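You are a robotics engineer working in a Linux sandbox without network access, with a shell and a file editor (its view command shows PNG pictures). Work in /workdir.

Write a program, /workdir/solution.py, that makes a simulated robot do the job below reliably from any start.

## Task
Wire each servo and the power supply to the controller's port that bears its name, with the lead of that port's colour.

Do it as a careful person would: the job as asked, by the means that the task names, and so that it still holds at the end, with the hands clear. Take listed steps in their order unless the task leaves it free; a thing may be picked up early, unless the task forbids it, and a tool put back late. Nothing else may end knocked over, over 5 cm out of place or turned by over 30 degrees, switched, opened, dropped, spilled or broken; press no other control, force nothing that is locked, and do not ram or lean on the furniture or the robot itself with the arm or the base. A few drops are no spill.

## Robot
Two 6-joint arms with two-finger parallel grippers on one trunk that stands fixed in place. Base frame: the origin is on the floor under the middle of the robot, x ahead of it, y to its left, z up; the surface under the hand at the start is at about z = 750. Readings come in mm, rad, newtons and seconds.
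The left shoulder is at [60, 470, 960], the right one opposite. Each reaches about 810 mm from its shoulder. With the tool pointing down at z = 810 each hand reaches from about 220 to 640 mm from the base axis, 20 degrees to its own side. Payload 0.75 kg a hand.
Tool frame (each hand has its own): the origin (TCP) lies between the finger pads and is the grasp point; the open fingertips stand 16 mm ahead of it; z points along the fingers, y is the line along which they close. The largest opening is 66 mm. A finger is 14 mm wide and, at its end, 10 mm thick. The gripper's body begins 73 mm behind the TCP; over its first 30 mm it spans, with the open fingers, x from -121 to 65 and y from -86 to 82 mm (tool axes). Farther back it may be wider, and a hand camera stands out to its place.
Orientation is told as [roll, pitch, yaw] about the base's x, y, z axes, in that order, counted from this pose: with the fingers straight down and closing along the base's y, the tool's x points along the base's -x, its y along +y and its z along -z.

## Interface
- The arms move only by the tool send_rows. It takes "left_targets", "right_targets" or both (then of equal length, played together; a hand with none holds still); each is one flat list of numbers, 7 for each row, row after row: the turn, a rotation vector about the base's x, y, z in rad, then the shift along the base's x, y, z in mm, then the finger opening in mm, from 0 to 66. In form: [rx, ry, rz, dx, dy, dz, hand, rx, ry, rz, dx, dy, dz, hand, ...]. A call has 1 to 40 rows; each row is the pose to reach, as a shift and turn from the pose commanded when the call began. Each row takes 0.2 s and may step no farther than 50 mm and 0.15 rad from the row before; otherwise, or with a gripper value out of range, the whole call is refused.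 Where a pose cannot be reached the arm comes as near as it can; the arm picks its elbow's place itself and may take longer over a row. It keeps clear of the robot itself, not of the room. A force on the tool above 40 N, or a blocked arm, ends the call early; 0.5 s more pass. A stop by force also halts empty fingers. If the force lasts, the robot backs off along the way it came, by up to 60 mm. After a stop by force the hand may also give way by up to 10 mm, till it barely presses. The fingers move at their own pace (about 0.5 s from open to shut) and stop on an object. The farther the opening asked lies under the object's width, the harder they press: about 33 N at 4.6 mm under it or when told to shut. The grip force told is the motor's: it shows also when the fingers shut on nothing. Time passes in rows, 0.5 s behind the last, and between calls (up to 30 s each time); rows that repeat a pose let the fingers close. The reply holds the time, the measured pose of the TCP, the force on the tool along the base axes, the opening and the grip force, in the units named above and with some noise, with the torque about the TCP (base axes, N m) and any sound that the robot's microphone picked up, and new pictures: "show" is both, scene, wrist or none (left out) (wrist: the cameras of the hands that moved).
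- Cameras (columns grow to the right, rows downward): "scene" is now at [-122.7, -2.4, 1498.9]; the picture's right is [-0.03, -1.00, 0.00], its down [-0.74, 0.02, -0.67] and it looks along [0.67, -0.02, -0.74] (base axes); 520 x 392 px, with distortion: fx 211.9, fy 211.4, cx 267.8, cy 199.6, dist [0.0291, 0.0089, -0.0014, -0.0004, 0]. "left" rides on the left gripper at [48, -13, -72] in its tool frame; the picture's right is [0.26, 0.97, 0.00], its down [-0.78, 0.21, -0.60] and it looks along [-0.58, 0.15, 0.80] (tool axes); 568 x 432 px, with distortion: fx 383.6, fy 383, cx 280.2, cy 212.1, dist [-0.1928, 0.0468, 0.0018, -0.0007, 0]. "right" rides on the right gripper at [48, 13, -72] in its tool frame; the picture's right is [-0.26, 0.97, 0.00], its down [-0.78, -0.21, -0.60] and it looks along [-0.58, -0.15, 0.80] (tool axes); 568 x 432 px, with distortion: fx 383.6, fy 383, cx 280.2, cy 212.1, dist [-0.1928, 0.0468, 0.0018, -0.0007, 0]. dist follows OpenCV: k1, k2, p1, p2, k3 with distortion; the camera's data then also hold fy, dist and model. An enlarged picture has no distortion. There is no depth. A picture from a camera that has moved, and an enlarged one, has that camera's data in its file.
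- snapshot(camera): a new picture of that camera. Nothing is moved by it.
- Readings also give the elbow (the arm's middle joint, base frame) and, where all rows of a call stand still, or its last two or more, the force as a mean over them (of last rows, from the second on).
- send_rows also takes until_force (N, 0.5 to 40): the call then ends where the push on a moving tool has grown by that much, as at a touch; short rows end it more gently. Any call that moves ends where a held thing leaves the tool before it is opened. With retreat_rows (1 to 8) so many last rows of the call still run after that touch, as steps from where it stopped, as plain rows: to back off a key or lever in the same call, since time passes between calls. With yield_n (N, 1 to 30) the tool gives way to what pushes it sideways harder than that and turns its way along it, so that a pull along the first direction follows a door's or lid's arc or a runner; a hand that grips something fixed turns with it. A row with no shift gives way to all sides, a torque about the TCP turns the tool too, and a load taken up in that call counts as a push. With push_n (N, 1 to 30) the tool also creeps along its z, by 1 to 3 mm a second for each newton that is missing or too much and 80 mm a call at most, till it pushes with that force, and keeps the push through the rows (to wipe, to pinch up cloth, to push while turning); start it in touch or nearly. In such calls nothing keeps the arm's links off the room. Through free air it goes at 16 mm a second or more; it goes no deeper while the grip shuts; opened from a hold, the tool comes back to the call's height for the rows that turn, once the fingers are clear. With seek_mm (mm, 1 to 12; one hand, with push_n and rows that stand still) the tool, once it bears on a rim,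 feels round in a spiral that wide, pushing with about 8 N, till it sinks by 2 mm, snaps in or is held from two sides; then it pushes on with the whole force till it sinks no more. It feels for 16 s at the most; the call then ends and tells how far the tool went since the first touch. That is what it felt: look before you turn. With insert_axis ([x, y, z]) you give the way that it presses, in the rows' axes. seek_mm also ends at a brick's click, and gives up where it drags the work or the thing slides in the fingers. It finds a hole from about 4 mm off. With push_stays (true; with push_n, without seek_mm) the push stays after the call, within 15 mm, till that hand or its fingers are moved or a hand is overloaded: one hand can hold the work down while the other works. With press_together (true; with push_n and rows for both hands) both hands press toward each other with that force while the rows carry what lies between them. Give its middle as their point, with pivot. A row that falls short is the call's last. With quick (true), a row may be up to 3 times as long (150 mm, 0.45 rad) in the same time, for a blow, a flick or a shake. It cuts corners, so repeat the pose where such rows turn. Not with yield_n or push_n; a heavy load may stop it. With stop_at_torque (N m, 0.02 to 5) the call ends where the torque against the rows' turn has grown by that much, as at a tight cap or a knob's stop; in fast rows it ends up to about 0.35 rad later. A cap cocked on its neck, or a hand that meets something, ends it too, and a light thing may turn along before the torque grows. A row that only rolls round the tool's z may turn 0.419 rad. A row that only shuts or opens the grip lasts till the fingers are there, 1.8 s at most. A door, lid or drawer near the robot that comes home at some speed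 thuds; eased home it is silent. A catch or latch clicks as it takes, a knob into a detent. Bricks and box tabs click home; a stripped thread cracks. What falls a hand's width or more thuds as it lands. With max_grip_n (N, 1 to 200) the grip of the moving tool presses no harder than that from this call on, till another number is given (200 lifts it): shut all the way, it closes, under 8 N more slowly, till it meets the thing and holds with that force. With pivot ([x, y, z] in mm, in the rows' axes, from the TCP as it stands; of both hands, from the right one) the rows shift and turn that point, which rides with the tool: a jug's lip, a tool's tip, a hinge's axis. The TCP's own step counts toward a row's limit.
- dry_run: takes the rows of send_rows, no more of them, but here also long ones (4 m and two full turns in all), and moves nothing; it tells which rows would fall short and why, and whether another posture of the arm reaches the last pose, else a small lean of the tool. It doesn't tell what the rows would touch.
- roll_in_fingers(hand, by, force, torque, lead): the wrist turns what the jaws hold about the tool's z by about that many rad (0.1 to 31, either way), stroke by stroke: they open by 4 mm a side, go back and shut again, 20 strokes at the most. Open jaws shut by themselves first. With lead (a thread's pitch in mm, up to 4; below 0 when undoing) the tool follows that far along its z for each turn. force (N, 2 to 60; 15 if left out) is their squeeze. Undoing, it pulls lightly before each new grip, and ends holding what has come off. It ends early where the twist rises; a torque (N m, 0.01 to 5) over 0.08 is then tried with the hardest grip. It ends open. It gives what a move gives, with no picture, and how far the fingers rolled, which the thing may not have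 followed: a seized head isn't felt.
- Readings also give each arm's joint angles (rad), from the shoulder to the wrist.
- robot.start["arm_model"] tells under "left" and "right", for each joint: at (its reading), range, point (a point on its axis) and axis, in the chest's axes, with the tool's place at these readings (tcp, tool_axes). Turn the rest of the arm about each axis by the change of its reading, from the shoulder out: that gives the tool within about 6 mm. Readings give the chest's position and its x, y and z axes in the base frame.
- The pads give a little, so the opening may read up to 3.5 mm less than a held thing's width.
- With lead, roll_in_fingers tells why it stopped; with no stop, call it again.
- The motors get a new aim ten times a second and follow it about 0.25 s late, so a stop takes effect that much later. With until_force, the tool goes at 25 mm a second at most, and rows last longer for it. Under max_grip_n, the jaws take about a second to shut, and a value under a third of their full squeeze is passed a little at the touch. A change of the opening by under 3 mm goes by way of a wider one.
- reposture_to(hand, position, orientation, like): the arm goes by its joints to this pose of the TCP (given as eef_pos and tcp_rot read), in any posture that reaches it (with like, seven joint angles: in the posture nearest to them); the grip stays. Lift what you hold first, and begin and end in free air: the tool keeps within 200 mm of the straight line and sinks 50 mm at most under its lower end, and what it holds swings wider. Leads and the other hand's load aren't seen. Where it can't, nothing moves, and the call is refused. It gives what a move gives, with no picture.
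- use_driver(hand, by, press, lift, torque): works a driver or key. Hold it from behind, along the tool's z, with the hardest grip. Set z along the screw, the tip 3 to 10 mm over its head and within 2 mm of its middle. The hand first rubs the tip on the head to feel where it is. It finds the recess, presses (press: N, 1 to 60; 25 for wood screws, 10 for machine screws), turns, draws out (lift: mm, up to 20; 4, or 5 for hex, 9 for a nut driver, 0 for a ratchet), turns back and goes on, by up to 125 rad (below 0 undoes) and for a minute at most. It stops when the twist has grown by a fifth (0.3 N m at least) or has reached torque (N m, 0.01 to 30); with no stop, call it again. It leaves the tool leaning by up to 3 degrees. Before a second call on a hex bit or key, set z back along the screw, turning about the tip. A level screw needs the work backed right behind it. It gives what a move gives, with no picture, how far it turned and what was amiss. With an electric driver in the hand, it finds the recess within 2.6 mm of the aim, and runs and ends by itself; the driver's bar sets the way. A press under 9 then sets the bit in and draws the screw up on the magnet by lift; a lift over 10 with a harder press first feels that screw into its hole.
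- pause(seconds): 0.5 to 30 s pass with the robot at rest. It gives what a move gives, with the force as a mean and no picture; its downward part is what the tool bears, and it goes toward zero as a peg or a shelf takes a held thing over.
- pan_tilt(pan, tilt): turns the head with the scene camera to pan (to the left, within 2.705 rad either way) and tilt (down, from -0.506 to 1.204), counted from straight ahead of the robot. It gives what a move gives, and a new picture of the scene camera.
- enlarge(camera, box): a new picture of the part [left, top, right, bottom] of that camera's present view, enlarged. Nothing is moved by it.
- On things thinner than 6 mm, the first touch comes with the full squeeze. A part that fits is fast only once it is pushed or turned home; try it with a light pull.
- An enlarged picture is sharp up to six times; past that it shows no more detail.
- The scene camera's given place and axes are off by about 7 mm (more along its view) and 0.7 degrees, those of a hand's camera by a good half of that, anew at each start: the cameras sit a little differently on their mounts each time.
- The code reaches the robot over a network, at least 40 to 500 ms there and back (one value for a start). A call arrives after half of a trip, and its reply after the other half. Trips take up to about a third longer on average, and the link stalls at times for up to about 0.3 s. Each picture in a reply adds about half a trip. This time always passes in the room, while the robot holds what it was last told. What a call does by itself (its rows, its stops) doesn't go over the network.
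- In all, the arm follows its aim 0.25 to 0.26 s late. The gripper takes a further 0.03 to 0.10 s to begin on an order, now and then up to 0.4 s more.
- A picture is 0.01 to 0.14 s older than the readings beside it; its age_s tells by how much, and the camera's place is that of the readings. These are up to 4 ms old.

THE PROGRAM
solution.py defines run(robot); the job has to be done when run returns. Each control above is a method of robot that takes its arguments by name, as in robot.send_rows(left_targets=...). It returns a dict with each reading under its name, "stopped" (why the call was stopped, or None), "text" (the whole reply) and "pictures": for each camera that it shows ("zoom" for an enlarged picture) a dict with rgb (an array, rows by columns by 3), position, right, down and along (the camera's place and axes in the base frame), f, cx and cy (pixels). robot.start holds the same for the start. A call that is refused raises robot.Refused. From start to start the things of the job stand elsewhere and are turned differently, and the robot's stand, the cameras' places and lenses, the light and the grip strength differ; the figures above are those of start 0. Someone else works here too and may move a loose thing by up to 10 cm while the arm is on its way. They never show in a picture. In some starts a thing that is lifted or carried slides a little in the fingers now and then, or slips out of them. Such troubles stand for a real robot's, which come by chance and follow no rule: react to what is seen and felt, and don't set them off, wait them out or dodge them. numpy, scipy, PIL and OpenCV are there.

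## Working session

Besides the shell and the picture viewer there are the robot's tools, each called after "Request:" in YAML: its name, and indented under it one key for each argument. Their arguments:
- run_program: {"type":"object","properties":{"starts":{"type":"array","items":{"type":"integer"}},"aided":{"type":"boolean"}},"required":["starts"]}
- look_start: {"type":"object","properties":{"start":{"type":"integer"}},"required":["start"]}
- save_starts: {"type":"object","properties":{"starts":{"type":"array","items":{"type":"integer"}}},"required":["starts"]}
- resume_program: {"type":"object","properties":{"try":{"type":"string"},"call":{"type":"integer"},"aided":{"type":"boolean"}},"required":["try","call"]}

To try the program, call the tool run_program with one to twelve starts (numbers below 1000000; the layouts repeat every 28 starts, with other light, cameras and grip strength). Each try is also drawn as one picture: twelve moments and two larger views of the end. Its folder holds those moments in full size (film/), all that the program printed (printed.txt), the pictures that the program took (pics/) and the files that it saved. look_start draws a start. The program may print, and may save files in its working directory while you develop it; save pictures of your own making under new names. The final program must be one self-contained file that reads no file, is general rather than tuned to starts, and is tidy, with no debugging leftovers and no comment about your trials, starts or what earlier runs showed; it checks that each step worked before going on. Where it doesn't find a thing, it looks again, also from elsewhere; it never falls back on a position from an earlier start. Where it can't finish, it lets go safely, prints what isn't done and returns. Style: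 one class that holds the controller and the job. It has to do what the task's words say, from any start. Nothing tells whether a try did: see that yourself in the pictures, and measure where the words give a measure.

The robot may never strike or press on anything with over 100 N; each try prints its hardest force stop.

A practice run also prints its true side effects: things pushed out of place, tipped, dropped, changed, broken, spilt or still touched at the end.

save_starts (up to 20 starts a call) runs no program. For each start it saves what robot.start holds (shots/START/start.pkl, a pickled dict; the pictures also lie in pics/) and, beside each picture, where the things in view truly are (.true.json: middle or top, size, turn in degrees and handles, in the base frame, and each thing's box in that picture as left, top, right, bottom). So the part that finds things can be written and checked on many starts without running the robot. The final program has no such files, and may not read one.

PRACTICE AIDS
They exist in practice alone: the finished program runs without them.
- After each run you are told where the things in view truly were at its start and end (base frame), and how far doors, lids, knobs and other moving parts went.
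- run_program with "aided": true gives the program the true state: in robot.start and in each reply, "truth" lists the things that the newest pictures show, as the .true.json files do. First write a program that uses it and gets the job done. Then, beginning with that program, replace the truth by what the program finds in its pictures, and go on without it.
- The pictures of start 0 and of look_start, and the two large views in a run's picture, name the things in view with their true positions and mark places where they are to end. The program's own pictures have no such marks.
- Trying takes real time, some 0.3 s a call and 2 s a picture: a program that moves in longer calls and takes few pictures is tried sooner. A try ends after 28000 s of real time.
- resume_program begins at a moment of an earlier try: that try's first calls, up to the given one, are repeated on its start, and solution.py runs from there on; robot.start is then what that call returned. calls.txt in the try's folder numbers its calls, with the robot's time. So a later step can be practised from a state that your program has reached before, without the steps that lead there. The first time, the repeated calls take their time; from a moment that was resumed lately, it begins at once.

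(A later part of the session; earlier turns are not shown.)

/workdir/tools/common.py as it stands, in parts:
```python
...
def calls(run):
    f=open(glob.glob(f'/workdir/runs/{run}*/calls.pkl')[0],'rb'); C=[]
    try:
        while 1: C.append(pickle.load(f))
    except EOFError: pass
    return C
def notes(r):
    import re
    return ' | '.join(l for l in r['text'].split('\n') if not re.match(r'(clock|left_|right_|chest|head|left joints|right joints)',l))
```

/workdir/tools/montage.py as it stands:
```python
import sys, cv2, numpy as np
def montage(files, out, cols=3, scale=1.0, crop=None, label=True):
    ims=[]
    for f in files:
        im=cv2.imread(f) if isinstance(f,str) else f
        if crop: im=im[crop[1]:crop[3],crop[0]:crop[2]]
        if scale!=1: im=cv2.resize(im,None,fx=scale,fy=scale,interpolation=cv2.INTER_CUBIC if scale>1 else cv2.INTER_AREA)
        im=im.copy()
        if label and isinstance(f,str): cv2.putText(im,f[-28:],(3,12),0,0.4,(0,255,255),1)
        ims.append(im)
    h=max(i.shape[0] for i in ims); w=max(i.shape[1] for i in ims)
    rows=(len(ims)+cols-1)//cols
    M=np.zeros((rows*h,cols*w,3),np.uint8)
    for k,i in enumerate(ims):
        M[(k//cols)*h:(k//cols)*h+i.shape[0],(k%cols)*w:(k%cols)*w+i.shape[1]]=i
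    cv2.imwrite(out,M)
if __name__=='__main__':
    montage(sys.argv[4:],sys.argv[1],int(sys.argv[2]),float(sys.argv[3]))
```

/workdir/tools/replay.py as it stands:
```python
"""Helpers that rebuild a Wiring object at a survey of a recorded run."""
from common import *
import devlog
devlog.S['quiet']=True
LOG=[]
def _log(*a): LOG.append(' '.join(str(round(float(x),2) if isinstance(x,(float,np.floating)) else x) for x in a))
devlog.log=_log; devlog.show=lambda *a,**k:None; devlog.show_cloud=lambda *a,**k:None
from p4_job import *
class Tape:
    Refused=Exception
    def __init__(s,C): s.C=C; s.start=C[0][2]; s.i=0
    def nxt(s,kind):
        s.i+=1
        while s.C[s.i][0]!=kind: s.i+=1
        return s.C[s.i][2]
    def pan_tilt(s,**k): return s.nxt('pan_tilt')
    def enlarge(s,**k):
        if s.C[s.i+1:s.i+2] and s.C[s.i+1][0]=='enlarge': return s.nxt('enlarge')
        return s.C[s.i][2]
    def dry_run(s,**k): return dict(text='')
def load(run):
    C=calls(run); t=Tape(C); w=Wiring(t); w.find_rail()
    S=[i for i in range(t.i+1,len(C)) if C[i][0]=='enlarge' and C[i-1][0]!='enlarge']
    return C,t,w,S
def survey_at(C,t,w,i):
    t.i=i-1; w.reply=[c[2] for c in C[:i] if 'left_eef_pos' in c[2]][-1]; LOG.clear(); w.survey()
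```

```bash
cd /workdir && ls runs | tail -40 | tr '\n' ' '; cat tools/firsts.py; cat tools/lay.py; cat tools/sum.py; cat tools/dbg.py; cat tools/part.py
```

```text
017_start1248 017_start143 017_start1613 017_start1982 017_start2325 017_start2698 017_start288 017_start3064 017_start3430 017_start3803 017_start581 017_start877 018_start4200 018_start4201 018_start4203 018_start4205 018_start4208 018_start4209 018_start4210 018_start4212 018_start4214 018_start4217 018_start4221 018_start4222 019_start5602 019_start5604 019_start5606 019_start5607 019_start5611 019_start5613 019_start5615 019_start5616 019_start5618 019_start5619 019_start5620 019_start5623 020_start5624 020_start5625 020_start5626 020_start5627 """firsts.py run [index]: the index-th survey of each start of a run."""
from common import *
run=sys.argv[1]; k=int(sys.argv[2]) if len(sys.argv)>2 else 0
ims=[]
for d in sorted(glob.glob(f'/workdir/runs/{run}_*')):
    F=sorted(glob.glob(d+'/dbg/*survey.jpg'),key=lambda f:int(f.split('/')[-1].split('_')[0]))
    if not F: continue
    im=cv2.imread(F[min(k,len(F)-1)]); s=int(d.split('start')[1]); cv2.putText(im,f'{s} L{s%28}',(400,20),0,.7,(255,255,0),2); ims.append(im)
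montage(ims,'/workdir/view/m.png',int(sys.argv[3]) if len(sys.argv)>3 else 2,float(sys.argv[4]) if len(sys.argv)>4 else .7)
"""First-survey views of all 28 layouts."""
from replay import *
import os
def first_views():
    f='/workdir/view/first28'
    os.makedirs(f,exist_ok=True)
    out={}
    for d in sorted(glob.glob('/workdir/runs/019_*')+glob.glob('/workdir/runs/020_*')):
        L=int(d.split('start')[1])%28; D=pickle.load(open(d+'/views.pkl','rb'))
        out[L]=Record(views=[Record(**{**v,'rgb':v['rgb'].astype(np.float32)}) for v in D['views']],sockets=[Record(**s) for s in D['sockets']],rail=D['rail'])
    for d in sorted(glob.glob('/workdir/runs/018_*')):
        L=int(d.split('start')[1])%28; p=f'{f}/{L}.pkl'
        if not os.path.exists(p):
            try:
                C=[]; fh=open(d+'/calls.pkl','rb')
                for _ in range(75): C.append(pickle.load(fh))
            except Exception as e: print(d,e); continue
            t=Tape(C); w=Wiring(t); w.find_rail()
            i=[i for i in range(t.i+1,len(C)) if C[i][0]=='enlarge' and C[i-1][0]!='enlarge'][0]; t.i=i-1
            views=[w.zoom((-250, y - 170, 0), (15, y + 170, 55)) for y in range(-250, 600, 270)]
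            pickle.dump(Record(views=views,sockets=w.sockets,rail=w.rail),open(p,'wb'))
        out[L]=pickle.load(open(p,'rb'))
    return dict(sorted(out.items()))
if __name__=='__main__':
    V=first_views(); print(list(V))
    ims=[]
    for L,r in V.items():
        m=mosaic(r.views,grid(np.arange(30,-225,-1.),np.arange(420,-390,-1.),origin=3*Z))
        im=(255*(m[...,::-1]/255)**.9).astype(np.uint8).copy(); cv2.putText(im,f'L{L} {r.rail[0,3]:.0f},{r.rail[1,3]:.0f}',(5,245),0,.6,(255,0,255),2); ims.append(im)
    montage(ims[:14],'/workdir/view/m.png',2,1); montage(ims[14:],'/workdir/view/m2.png',2,1)
"""sum.py run...: one line per step."""
import sys,glob,re
for run in sys.argv[1:]:
  for d in sorted(glob.glob(f'/workdir/runs/{run}*/')):
    try: L=open(d+'out.txt').read().splitlines()
    except OSError: continue
    print('==',d.split('/')[-2],' '.join(open(d+'printed.txt').read().strip().split('\n')[-2:])[-300:])
    cur=''
    for l in L:
        n=l[:l.find(']')+1]
        if 'STEP' in l:
            if cur: print(cur)
            m=re.match(r'(\[\d+\]) STEP (\w+) (\w+) (\w+) \[(.*?)\] -> (\S+) (\(.*?\)) (\S+) *(\[.*\])?',l)
            p=[round(float(x)) for x in m[5].split()]
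            cur=f"{m[1]} {m[2][:4]} {m[3][0].upper()} {m[4][0]}{p[0]},{p[1]}>{float(m[6]):.0f} {m[7].replace(' ','').replace(',False','').replace('True','hi')} {float(m[8]):.1f}{m[9] or ''}"
        elif '] DO ' in l:
            m=re.match(r'(\[\d+\]) DO (\w+) (\w+) (\w+) \[(.*?)\] -> (\S+) (\(.*?\)) (\S+) *(\[.*\])?',l)
            new=f"{m[2][:4]} {m[3][0].upper()}"; par=m[7].replace(' ','').replace(',False','').replace('True','hi')
            if new not in cur or par not in cur: cur+=f" => {new} {par} {float(m[8]):.1f}{m[9] or ''}"
        elif 'lay down' in l: cur+=' lay'+re.sub(r' +',' ',l[l.index('at [')+3:l.index(' tool')])
        elif 'plug hidden' in l: cur+=' HIDDEN '+l.split()[3]
        elif 'TROUBLE' in l: cur+=f" {n}!!{l.split('TROUBLE')[1]}"
        elif 'closed' in l and not 14<float(l.split()[2])<15.8: cur+=' w='+l.split()[2]
        elif 'pinched' in l: cur+=' w='+l.split()[2]
        elif 'NOTE' in l:
            if 'first touch' in l: cur+=' snap' if 'snap' in l else f' {n}NOSNAP'
            t=re.sub(r'the \w+ tool went since the first touch: \[.*?\]|heard: snap|stopped in row 2 \(\w+ hand\): it sank and bears again, or is held from two sides;|\[[^\]]*\]$|\|','',l.split('NOTE:')[1]).strip()
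            if t: cur+=f' {n}<{t[:70]}>'
        elif ' learn ' in l and l.endswith('False'): cur+=f' {n}nolearn'
        elif 'fingers' in l and float(l.split()[-1])<.75: cur+=f' {n}fingers{l.split()[-1]}'
    print(cur)
"""dbg.py run from to [cols scale] [tag]: montage of the debug pictures between two calls."""
from common import *
run,a,b=sys.argv[1],int(sys.argv[2]),int(sys.argv[3]); cols=int(sys.argv[4]) if len(sys.argv)>4 else 4; sc=float(sys.argv[5]) if len(sys.argv)>5 else .7
tags=sys.argv[6].split(',') if len(sys.argv)>6 else ['']
F=sorted(glob.glob(f'/workdir/runs/{run}*/dbg/*.jpg'),key=lambda f:(int(f.split('/')[-1].split('_')[0]),f))
F=[f for f in F if a<=int(f.split('/')[-1].split('_')[0])<=b and any(t in f for t in tags)]
print(len(F)); montage([cv2.imread(f) for f in F[:24]],'/workdir/view/m.png',cols,sc)
"""part.py run from to [width] [skip regex]: lines of out.txt."""
import re,sys,glob
a,b=int(sys.argv[2]),int(sys.argv[3]); w=int(sys.argv[4]) if len(sys.argv)>4 else 170; skip=sys.argv[5] if len(sys.argv)>5 else 'dry:|home |  plug '
for l in open(glob.glob(f'/workdir/runs/{sys.argv[1]}*/out.txt')[0]):
    n=int(l[1:l.index(']')]) if l[0]=='[' and l[1].isdigit() else -1
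    if a<=n<=b and not re.search(skip,l): print(re.sub(' +',' ',l)[:w].rstrip())
```

View /workdir/start0/pics/000_scene.png

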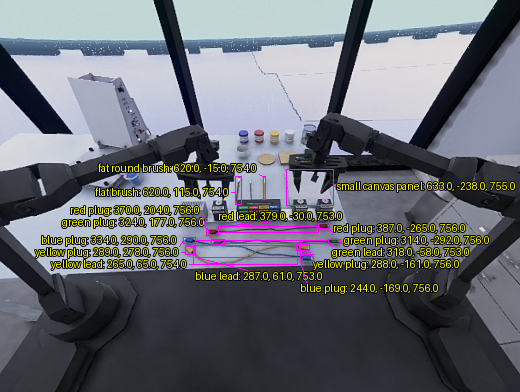

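```bash
cd /workdir/tools && cp ../dev_v3/p1_geometry.py /tmp/p1_old.py && grep -n "TRAIL" ../dev/*.py | head; cat replay.py; timeout 500 python3 lay.py 2>&1 | tail -3
```

```text
../dev/p4_job.py:596:            self.berths[colour] = pose(turn(np.pi / 2 * Z), (lane, before + TRAIL + LEAD_LENGTH + 100, BODY[2]))
../dev/p4_job.py:609:                   for plugs in later if len(plugs) == 2 and plugs[0].pose[1, 3] < y + TRAIL - 30]
"""Helpers that rebuild a Wiring object at a survey of a recorded run."""
from common import *
import devlog
devlog.S['quiet']=True
LOG=[]
def _log(*a): LOG.append(' '.join(str(round(float(x),2) if isinstance(x,(float,np.floating)) else x) for x in a))
devlog.log=_log; devlog.show=lambda *a,**k:None; devlog.show_cloud=lambda *a,**k:None
from p4_job import *
class Tape:
    Refused=Exception
    def __init__(s,C): s.C=C; s.start=C[0][2]; s.i=0
    def nxt(s,kind):
        s.i+=1
        while s.C[s.i][0]!=kind: s.i+=1
        return s.C[s.i][2]
    def pan_tilt(s,**k): return s.nxt('pan_tilt')
    def enlarge(s,**k):
        if s.C[s.i+1:s.i+2] and s.C[s.i+1][0]=='enlarge': return s.nxt('enlarge')
        return s.C[s.i][2]
    def dry_run(s,**k): return dict(text='')
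def load(run):
    C=calls(run); t=Tape(C); w=Wiring(t); w.find_rail()
    S=[i for i in range(t.i+1,len(C)) if C[i][0]=='enlarge' and C[i-1][0]!='enlarge']
    return C,t,w,S
def survey_at(C,t,w,i):
    t.i=i-1; w.reply=[c[2] for c in C[:i] if 'left_eef_pos' in c[2]][-1]; LOG.clear(); w.survey()
[0, 1, 2, 3, 4, 5, 6, 7, 8, 9, 10, 11, 12, 13, 14, 15, 16, 17, 18, 19, 20, 21, 22, 23, 24, 25, 26, 27]
```

View /workdir/view/m.png

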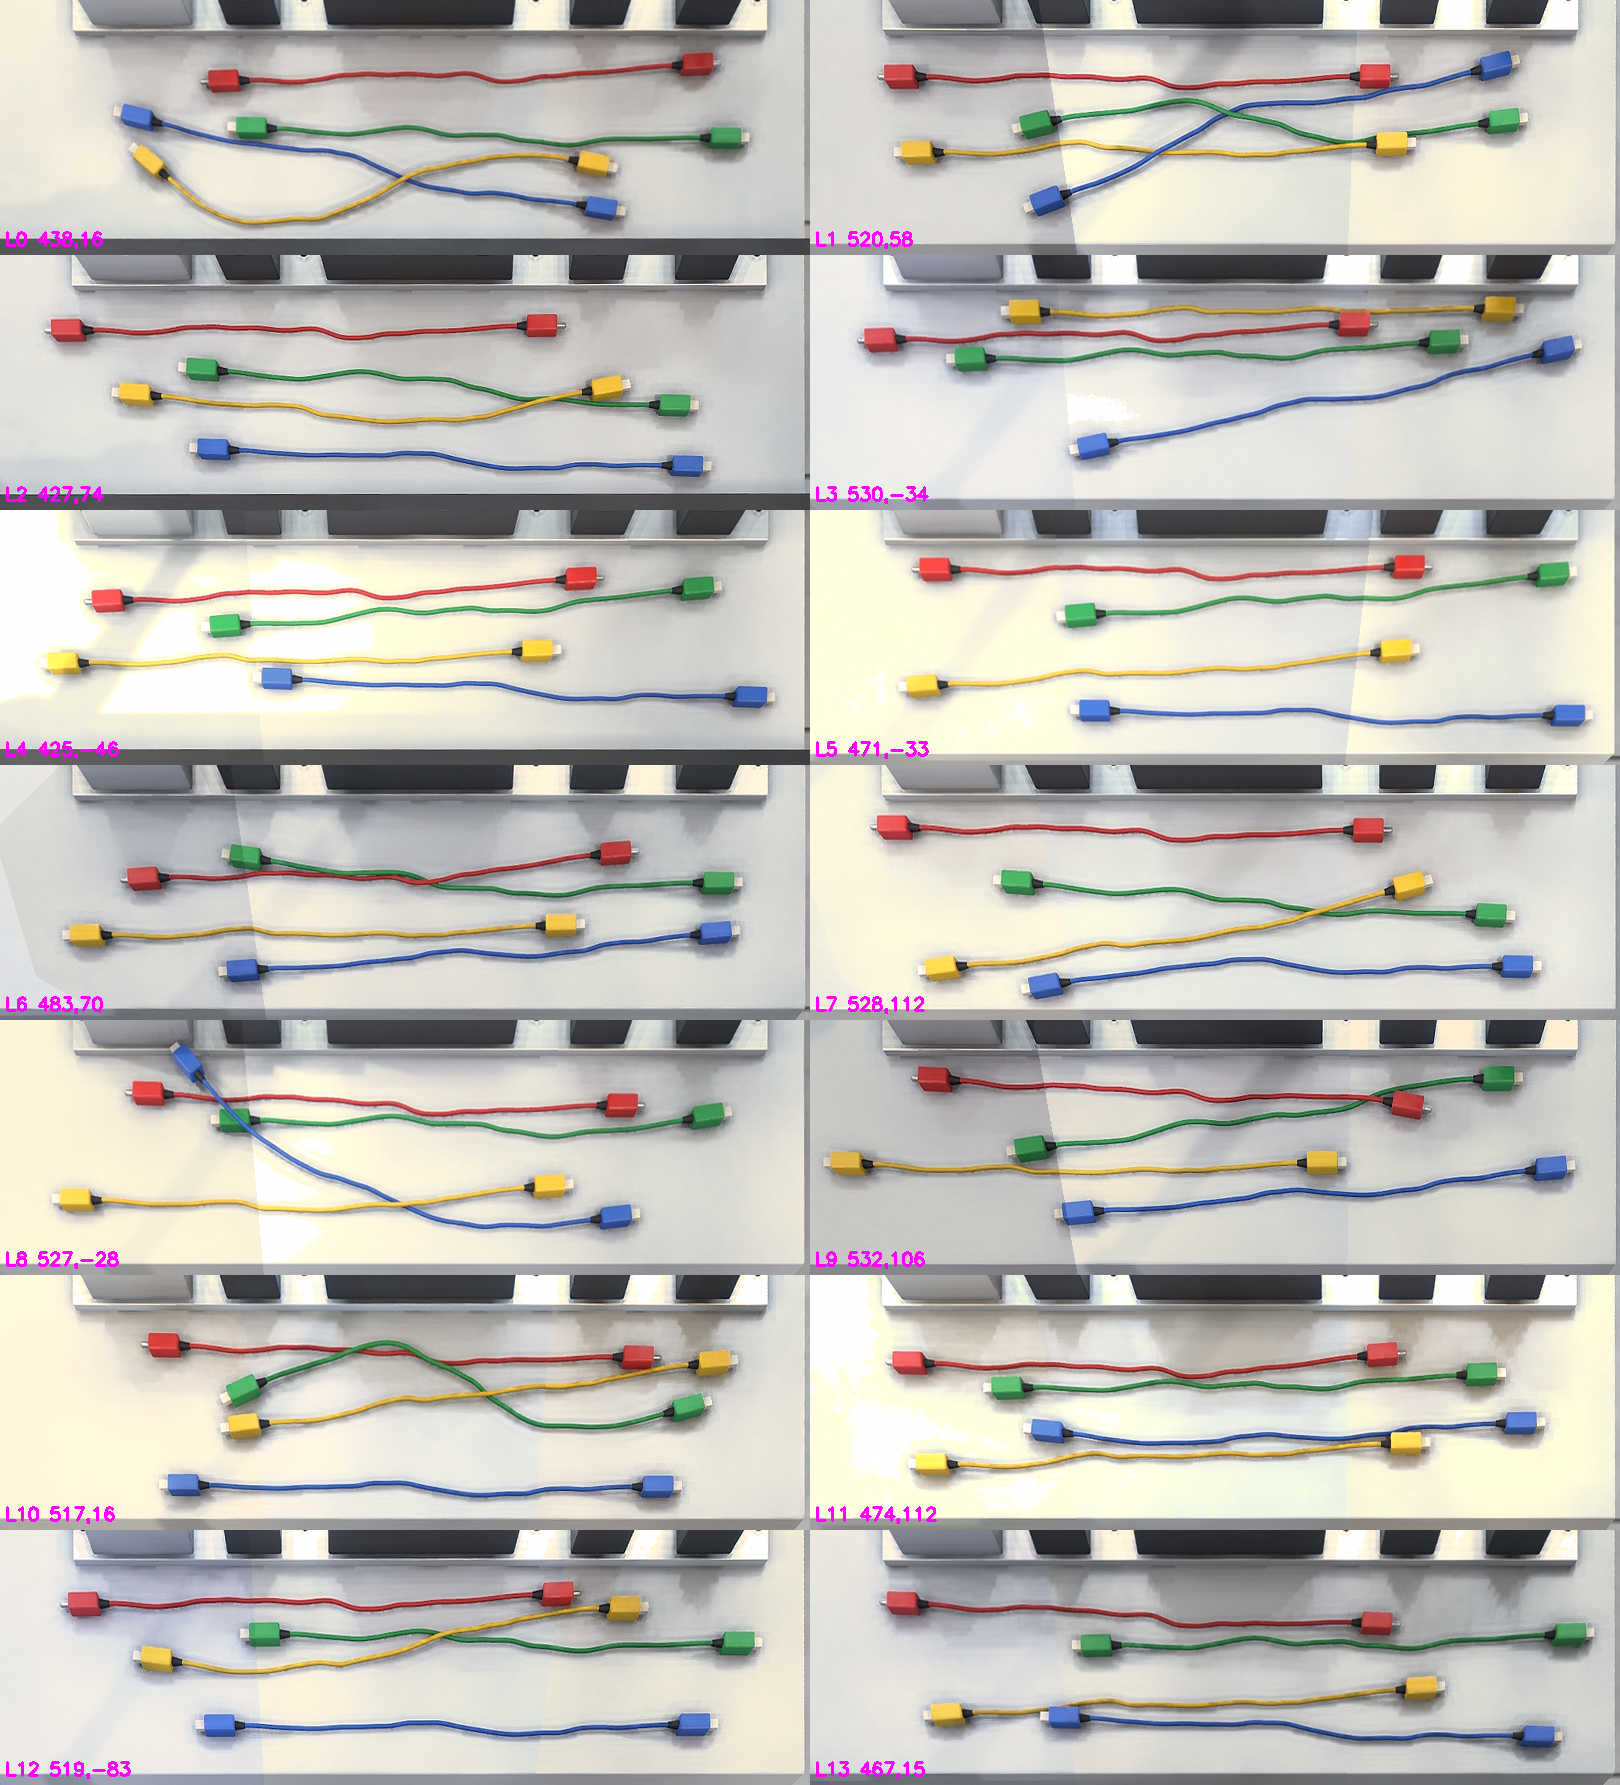

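View /workdir/view/m2.png

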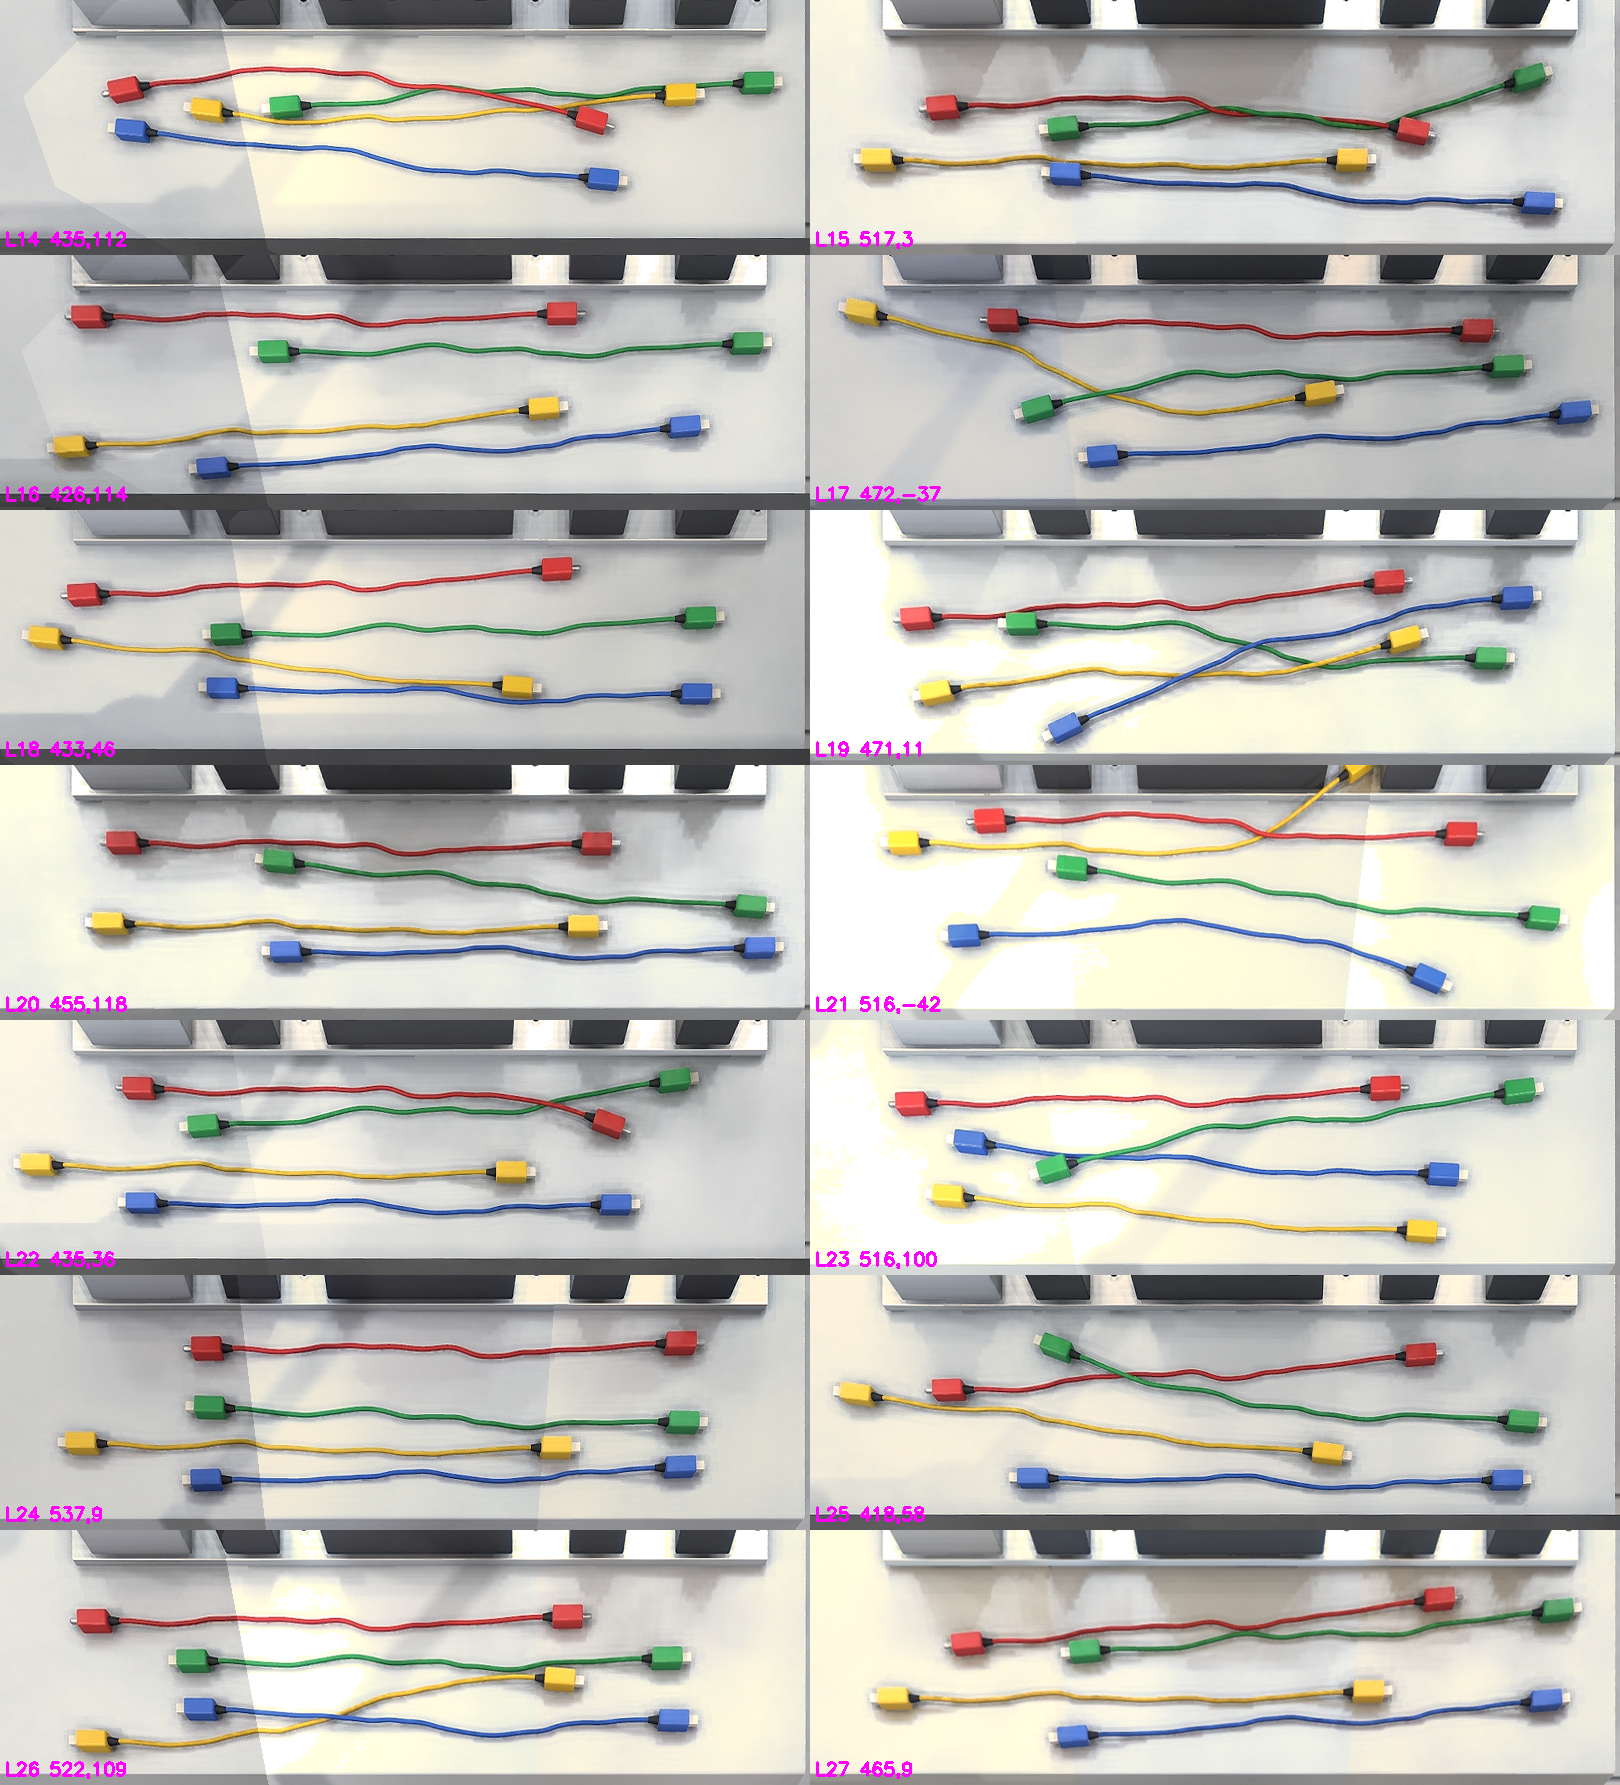

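```bash
cd /workdir/tools && cat common.py | head -30; ls -la ../runs/018_*/calls.pkl | awk '{print $5,$9}'; grep -l "did not get where" ../runs/018_*/printed.txt | xargs -I{} sh -c 'echo {} $(grep -c "did not get" {})'; python3 - <<'E'
import pickle
s=pickle.load(open('/workdir/shots/0/start.pkl','rb'))
print([k for k in s]); print(s['arm_model']['left'].keys(), s['arm_model']['left']['range'])
E
```

```text
import sys; sys.path.insert(0,'/workdir/tools'); sys.path.insert(0,'/workdir/dev')
import pickle,time,glob,json
from montage import montage
import numpy as np, cv2
np.set_printoptions(precision=2,suppress=True,linewidth=170)
def bgr(view,gamma=.75): return (255*(np.clip(view.rgb[...,::-1],0,255)/255)**gamma).astype(np.uint8).copy()
def draw(view,pts,im=None,col=(255,0,255),r=11):
    from p1_geometry import project
    if im is None: im=bgr(view)
    for u in project(view,pts): cv2.circle(im,(int(u[0]*16),int(u[1]*16)),r,col,-1,cv2.LINE_AA,4)
    return im
def calls(run):
    f=open(glob.glob(f'/workdir/runs/{run}*/calls.pkl')[0],'rb'); C=[]
    try:
        while 1: C.append(pickle.load(f))
    except EOFError: pass
    return C
def notes(r):
    import re
    return ' | '.join(l for l in r['text'].split('\n') if not re.match(r'(clock|left_|right_|chest|head|left joints|right joints)',l))
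152922413 ../runs/018_start4200/calls.pkl
293534109 ../runs/018_start4201/calls.pkl
109022628 ../runs/018_start4203/calls.pkl
115545509 ../runs/018_start4205/calls.pkl
227358351 ../runs/018_start4208/calls.pkl
127684654 ../runs/018_start4209/calls.pkl
136984667 ../runs/018_start4210/calls.pkl
168569591 ../runs/018_start4212/calls.pkl
290048858 ../runs/018_start4214/calls.pkl
131568986 ../runs/018_start4217/calls.pkl
201465000 ../runs/018_start4221/calls.pkl
110212879 ../runs/018_start4222/calls.pkl
../runs/018_start4200/printed.txt 6
../runs/018_start4208/printed.txt 2
../runs/018_start4214/printed.txt 17
../runs/018_start4217/printed.txt 1
['stopped', 'text', 'clock', 'left_eef_pos', 'left_tcp_rot', 'left_wrist_force', 'left_ft_torque', 'left_grip_width', 'left_grasp_force', 'left_joint angles', 'left_elbow', 'right_eef_pos', 'right_tcp_rot', 'right_wrist_force', 'right_ft_torque', 'right_grip_width', 'right_grasp_force', 'right_joint angles', 'right_elbow', 'chest position', 'chest axes', 'head pan, tilt', 'pictures', 'arm_model']
dict_keys(['at', 'range', 'point', 'axis', 'slides', 'tcp', 'tool_axes']) [[-3.05433, 3.05433], [-1.81514, 1.22173], [0.0, 0.0], [0.03491, 3.10669], [-3.05433, 3.05433], [-1.8326, 2.19911], [-3.05433, 3.05433]]
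```

```bash
cd /workdir/tools && python3 - <<'E'
from common import *
C=calls('018_start4214'); last=None; n=0
for i,c in enumerate(C):
    r=c[2]
    if 'left_joint angles' in r and c[0]=='send_rows' and 'left_targets' in c[1]:
        j=np.array(r['left_joint angles'])
        if abs(j[4])>1.6 or (last is not None and abs(last[4])>1.6):
            n+=1
            if n<22: print(i,j,r['left_eef_pos'],np.round(r['left_tcp_rot'],2),notes(r)[:60])
        last=j
E
```

```text
448 [ 0.55  0.01  0.    2.55  2.08  0.05 -2.35] [346.9, 284.8, 844.0] [ 0.15 -0.59 -0.88] left hand out of reach, approached as far as the arm can: ro
449 [ 0.55  0.01  0.    2.55  2.1   0.04 -2.36] [346.3, 284.4, 843.3] [ 0.14 -0.59 -0.87] 
451 [ 0.57  0.02  0.    2.54  2.12  0.02 -2.35] [346.0, 281.3, 844.0] [ 0.13 -0.58 -0.84] left hand out of reach, approached as far as the arm can: ro
452 [ 0.57  0.02  0.    2.54  2.13  0.02 -2.35] [346.1, 281.0, 844.1] [ 0.13 -0.58 -0.84] 
453 [ 0.59 -0.07  0.    2.56  2.77 -0.07 -2.99] [336.4, 291.1, 856.7] [ 0.16 -0.56 -0.84] 
454 [ 0.59 -0.12  0.    2.56  2.86 -0.11 -3.07] [336.0, 293.6, 868.7] [ 0.17 -0.57 -0.83] left hand out of reach, approached as far as the arm can: ro
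455 [ 0.62 -0.22  0.    2.56  2.88 -0.22 -3.06] [325.1, 293.8, 890.4] [ 0.17 -0.57 -0.83] 
456 [ 0.62 -0.24  0.    2.57  2.89 -0.23 -3.08] [322.1, 297.6, 892.0] [ 0.17 -0.57 -0.83] left hand out of reach, approached as far as the arm can: ro
543 [ 0.55  0.04  0.    2.1   3.05 -1.03 -3.01] [340.1, 316.3, 896.9] [ 0.08  0.02 -0.47] 
544 [ 0.55  0.1   0.    2.13  3.05 -0.94 -3.01] [342.5, 313.9, 870.5] [ 0.07  0.01 -0.47] left hand out of reach, approached as far as the arm can: ro
545 [ 0.55  0.1   0.    2.13  3.05 -0.94 -3.01] [342.3, 314.1, 870.2] [ 0.07  0.01 -0.47] 
546 [ 0.55  0.07  0.    2.12  3.05 -1.   -3.01] [338.4, 317.0, 882.3] [ 0.08  0.04 -0.47] 
547 [ 0.56  0.01  0.    2.05  3.05 -1.11 -3.01] [343.2, 313.1, 919.9] [ 0.08  0.01 -0.46] 
548 [ 0.47 -0.07  0.    2.11  3.05 -1.11 -3.06] [340.6, 346.0, 930.0] [ 0.08 -0.   -0.43] left hand out of reach, approached as far as the arm can: ro
659 [ 0.49 -0.04  0.    2.19  3.05 -1.   -3.06] [330.2, 343.1, 900.4] [ 0.08  0.   -0.46] 
660 [ 0.49 -0.04  0.    2.2   3.05 -0.99 -3.06] [329.2, 343.5, 895.6] [ 0.08  0.   -0.46] left hand out of reach, approached as far as the arm can: ro
661 [ 0.49 -0.04  0.    2.2   3.05 -0.99 -3.06] [329.0, 343.6, 895.4] [ 0.08  0.   -0.46] 
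662 [ 0.49 -0.06  0.    2.17  3.05 -1.06 -3.06] [326.2, 344.4, 908.6] [ 0.08  0.02 -0.46] 
663 [ 0.49 -0.12  0.    2.1   3.05 -1.18 -3.06] [328.5, 344.4, 945.7] [ 0.08  0.01 -0.45] 
664 [ 0.48 -0.13  0.    2.1   3.05 -1.18 -3.06] [329.2, 346.9, 949.9] [ 0.08 -0.   -0.44] left hand out of reach, approached as far as the arm can: ro
910 [ 0.68  0.03  0.    2.05  2.97 -1.09 -3.06] [332.6, 287.2, 915.0] [ 0.15  0.02 -0.68] left hand out of reach, approached as far as the arm can: ro
```

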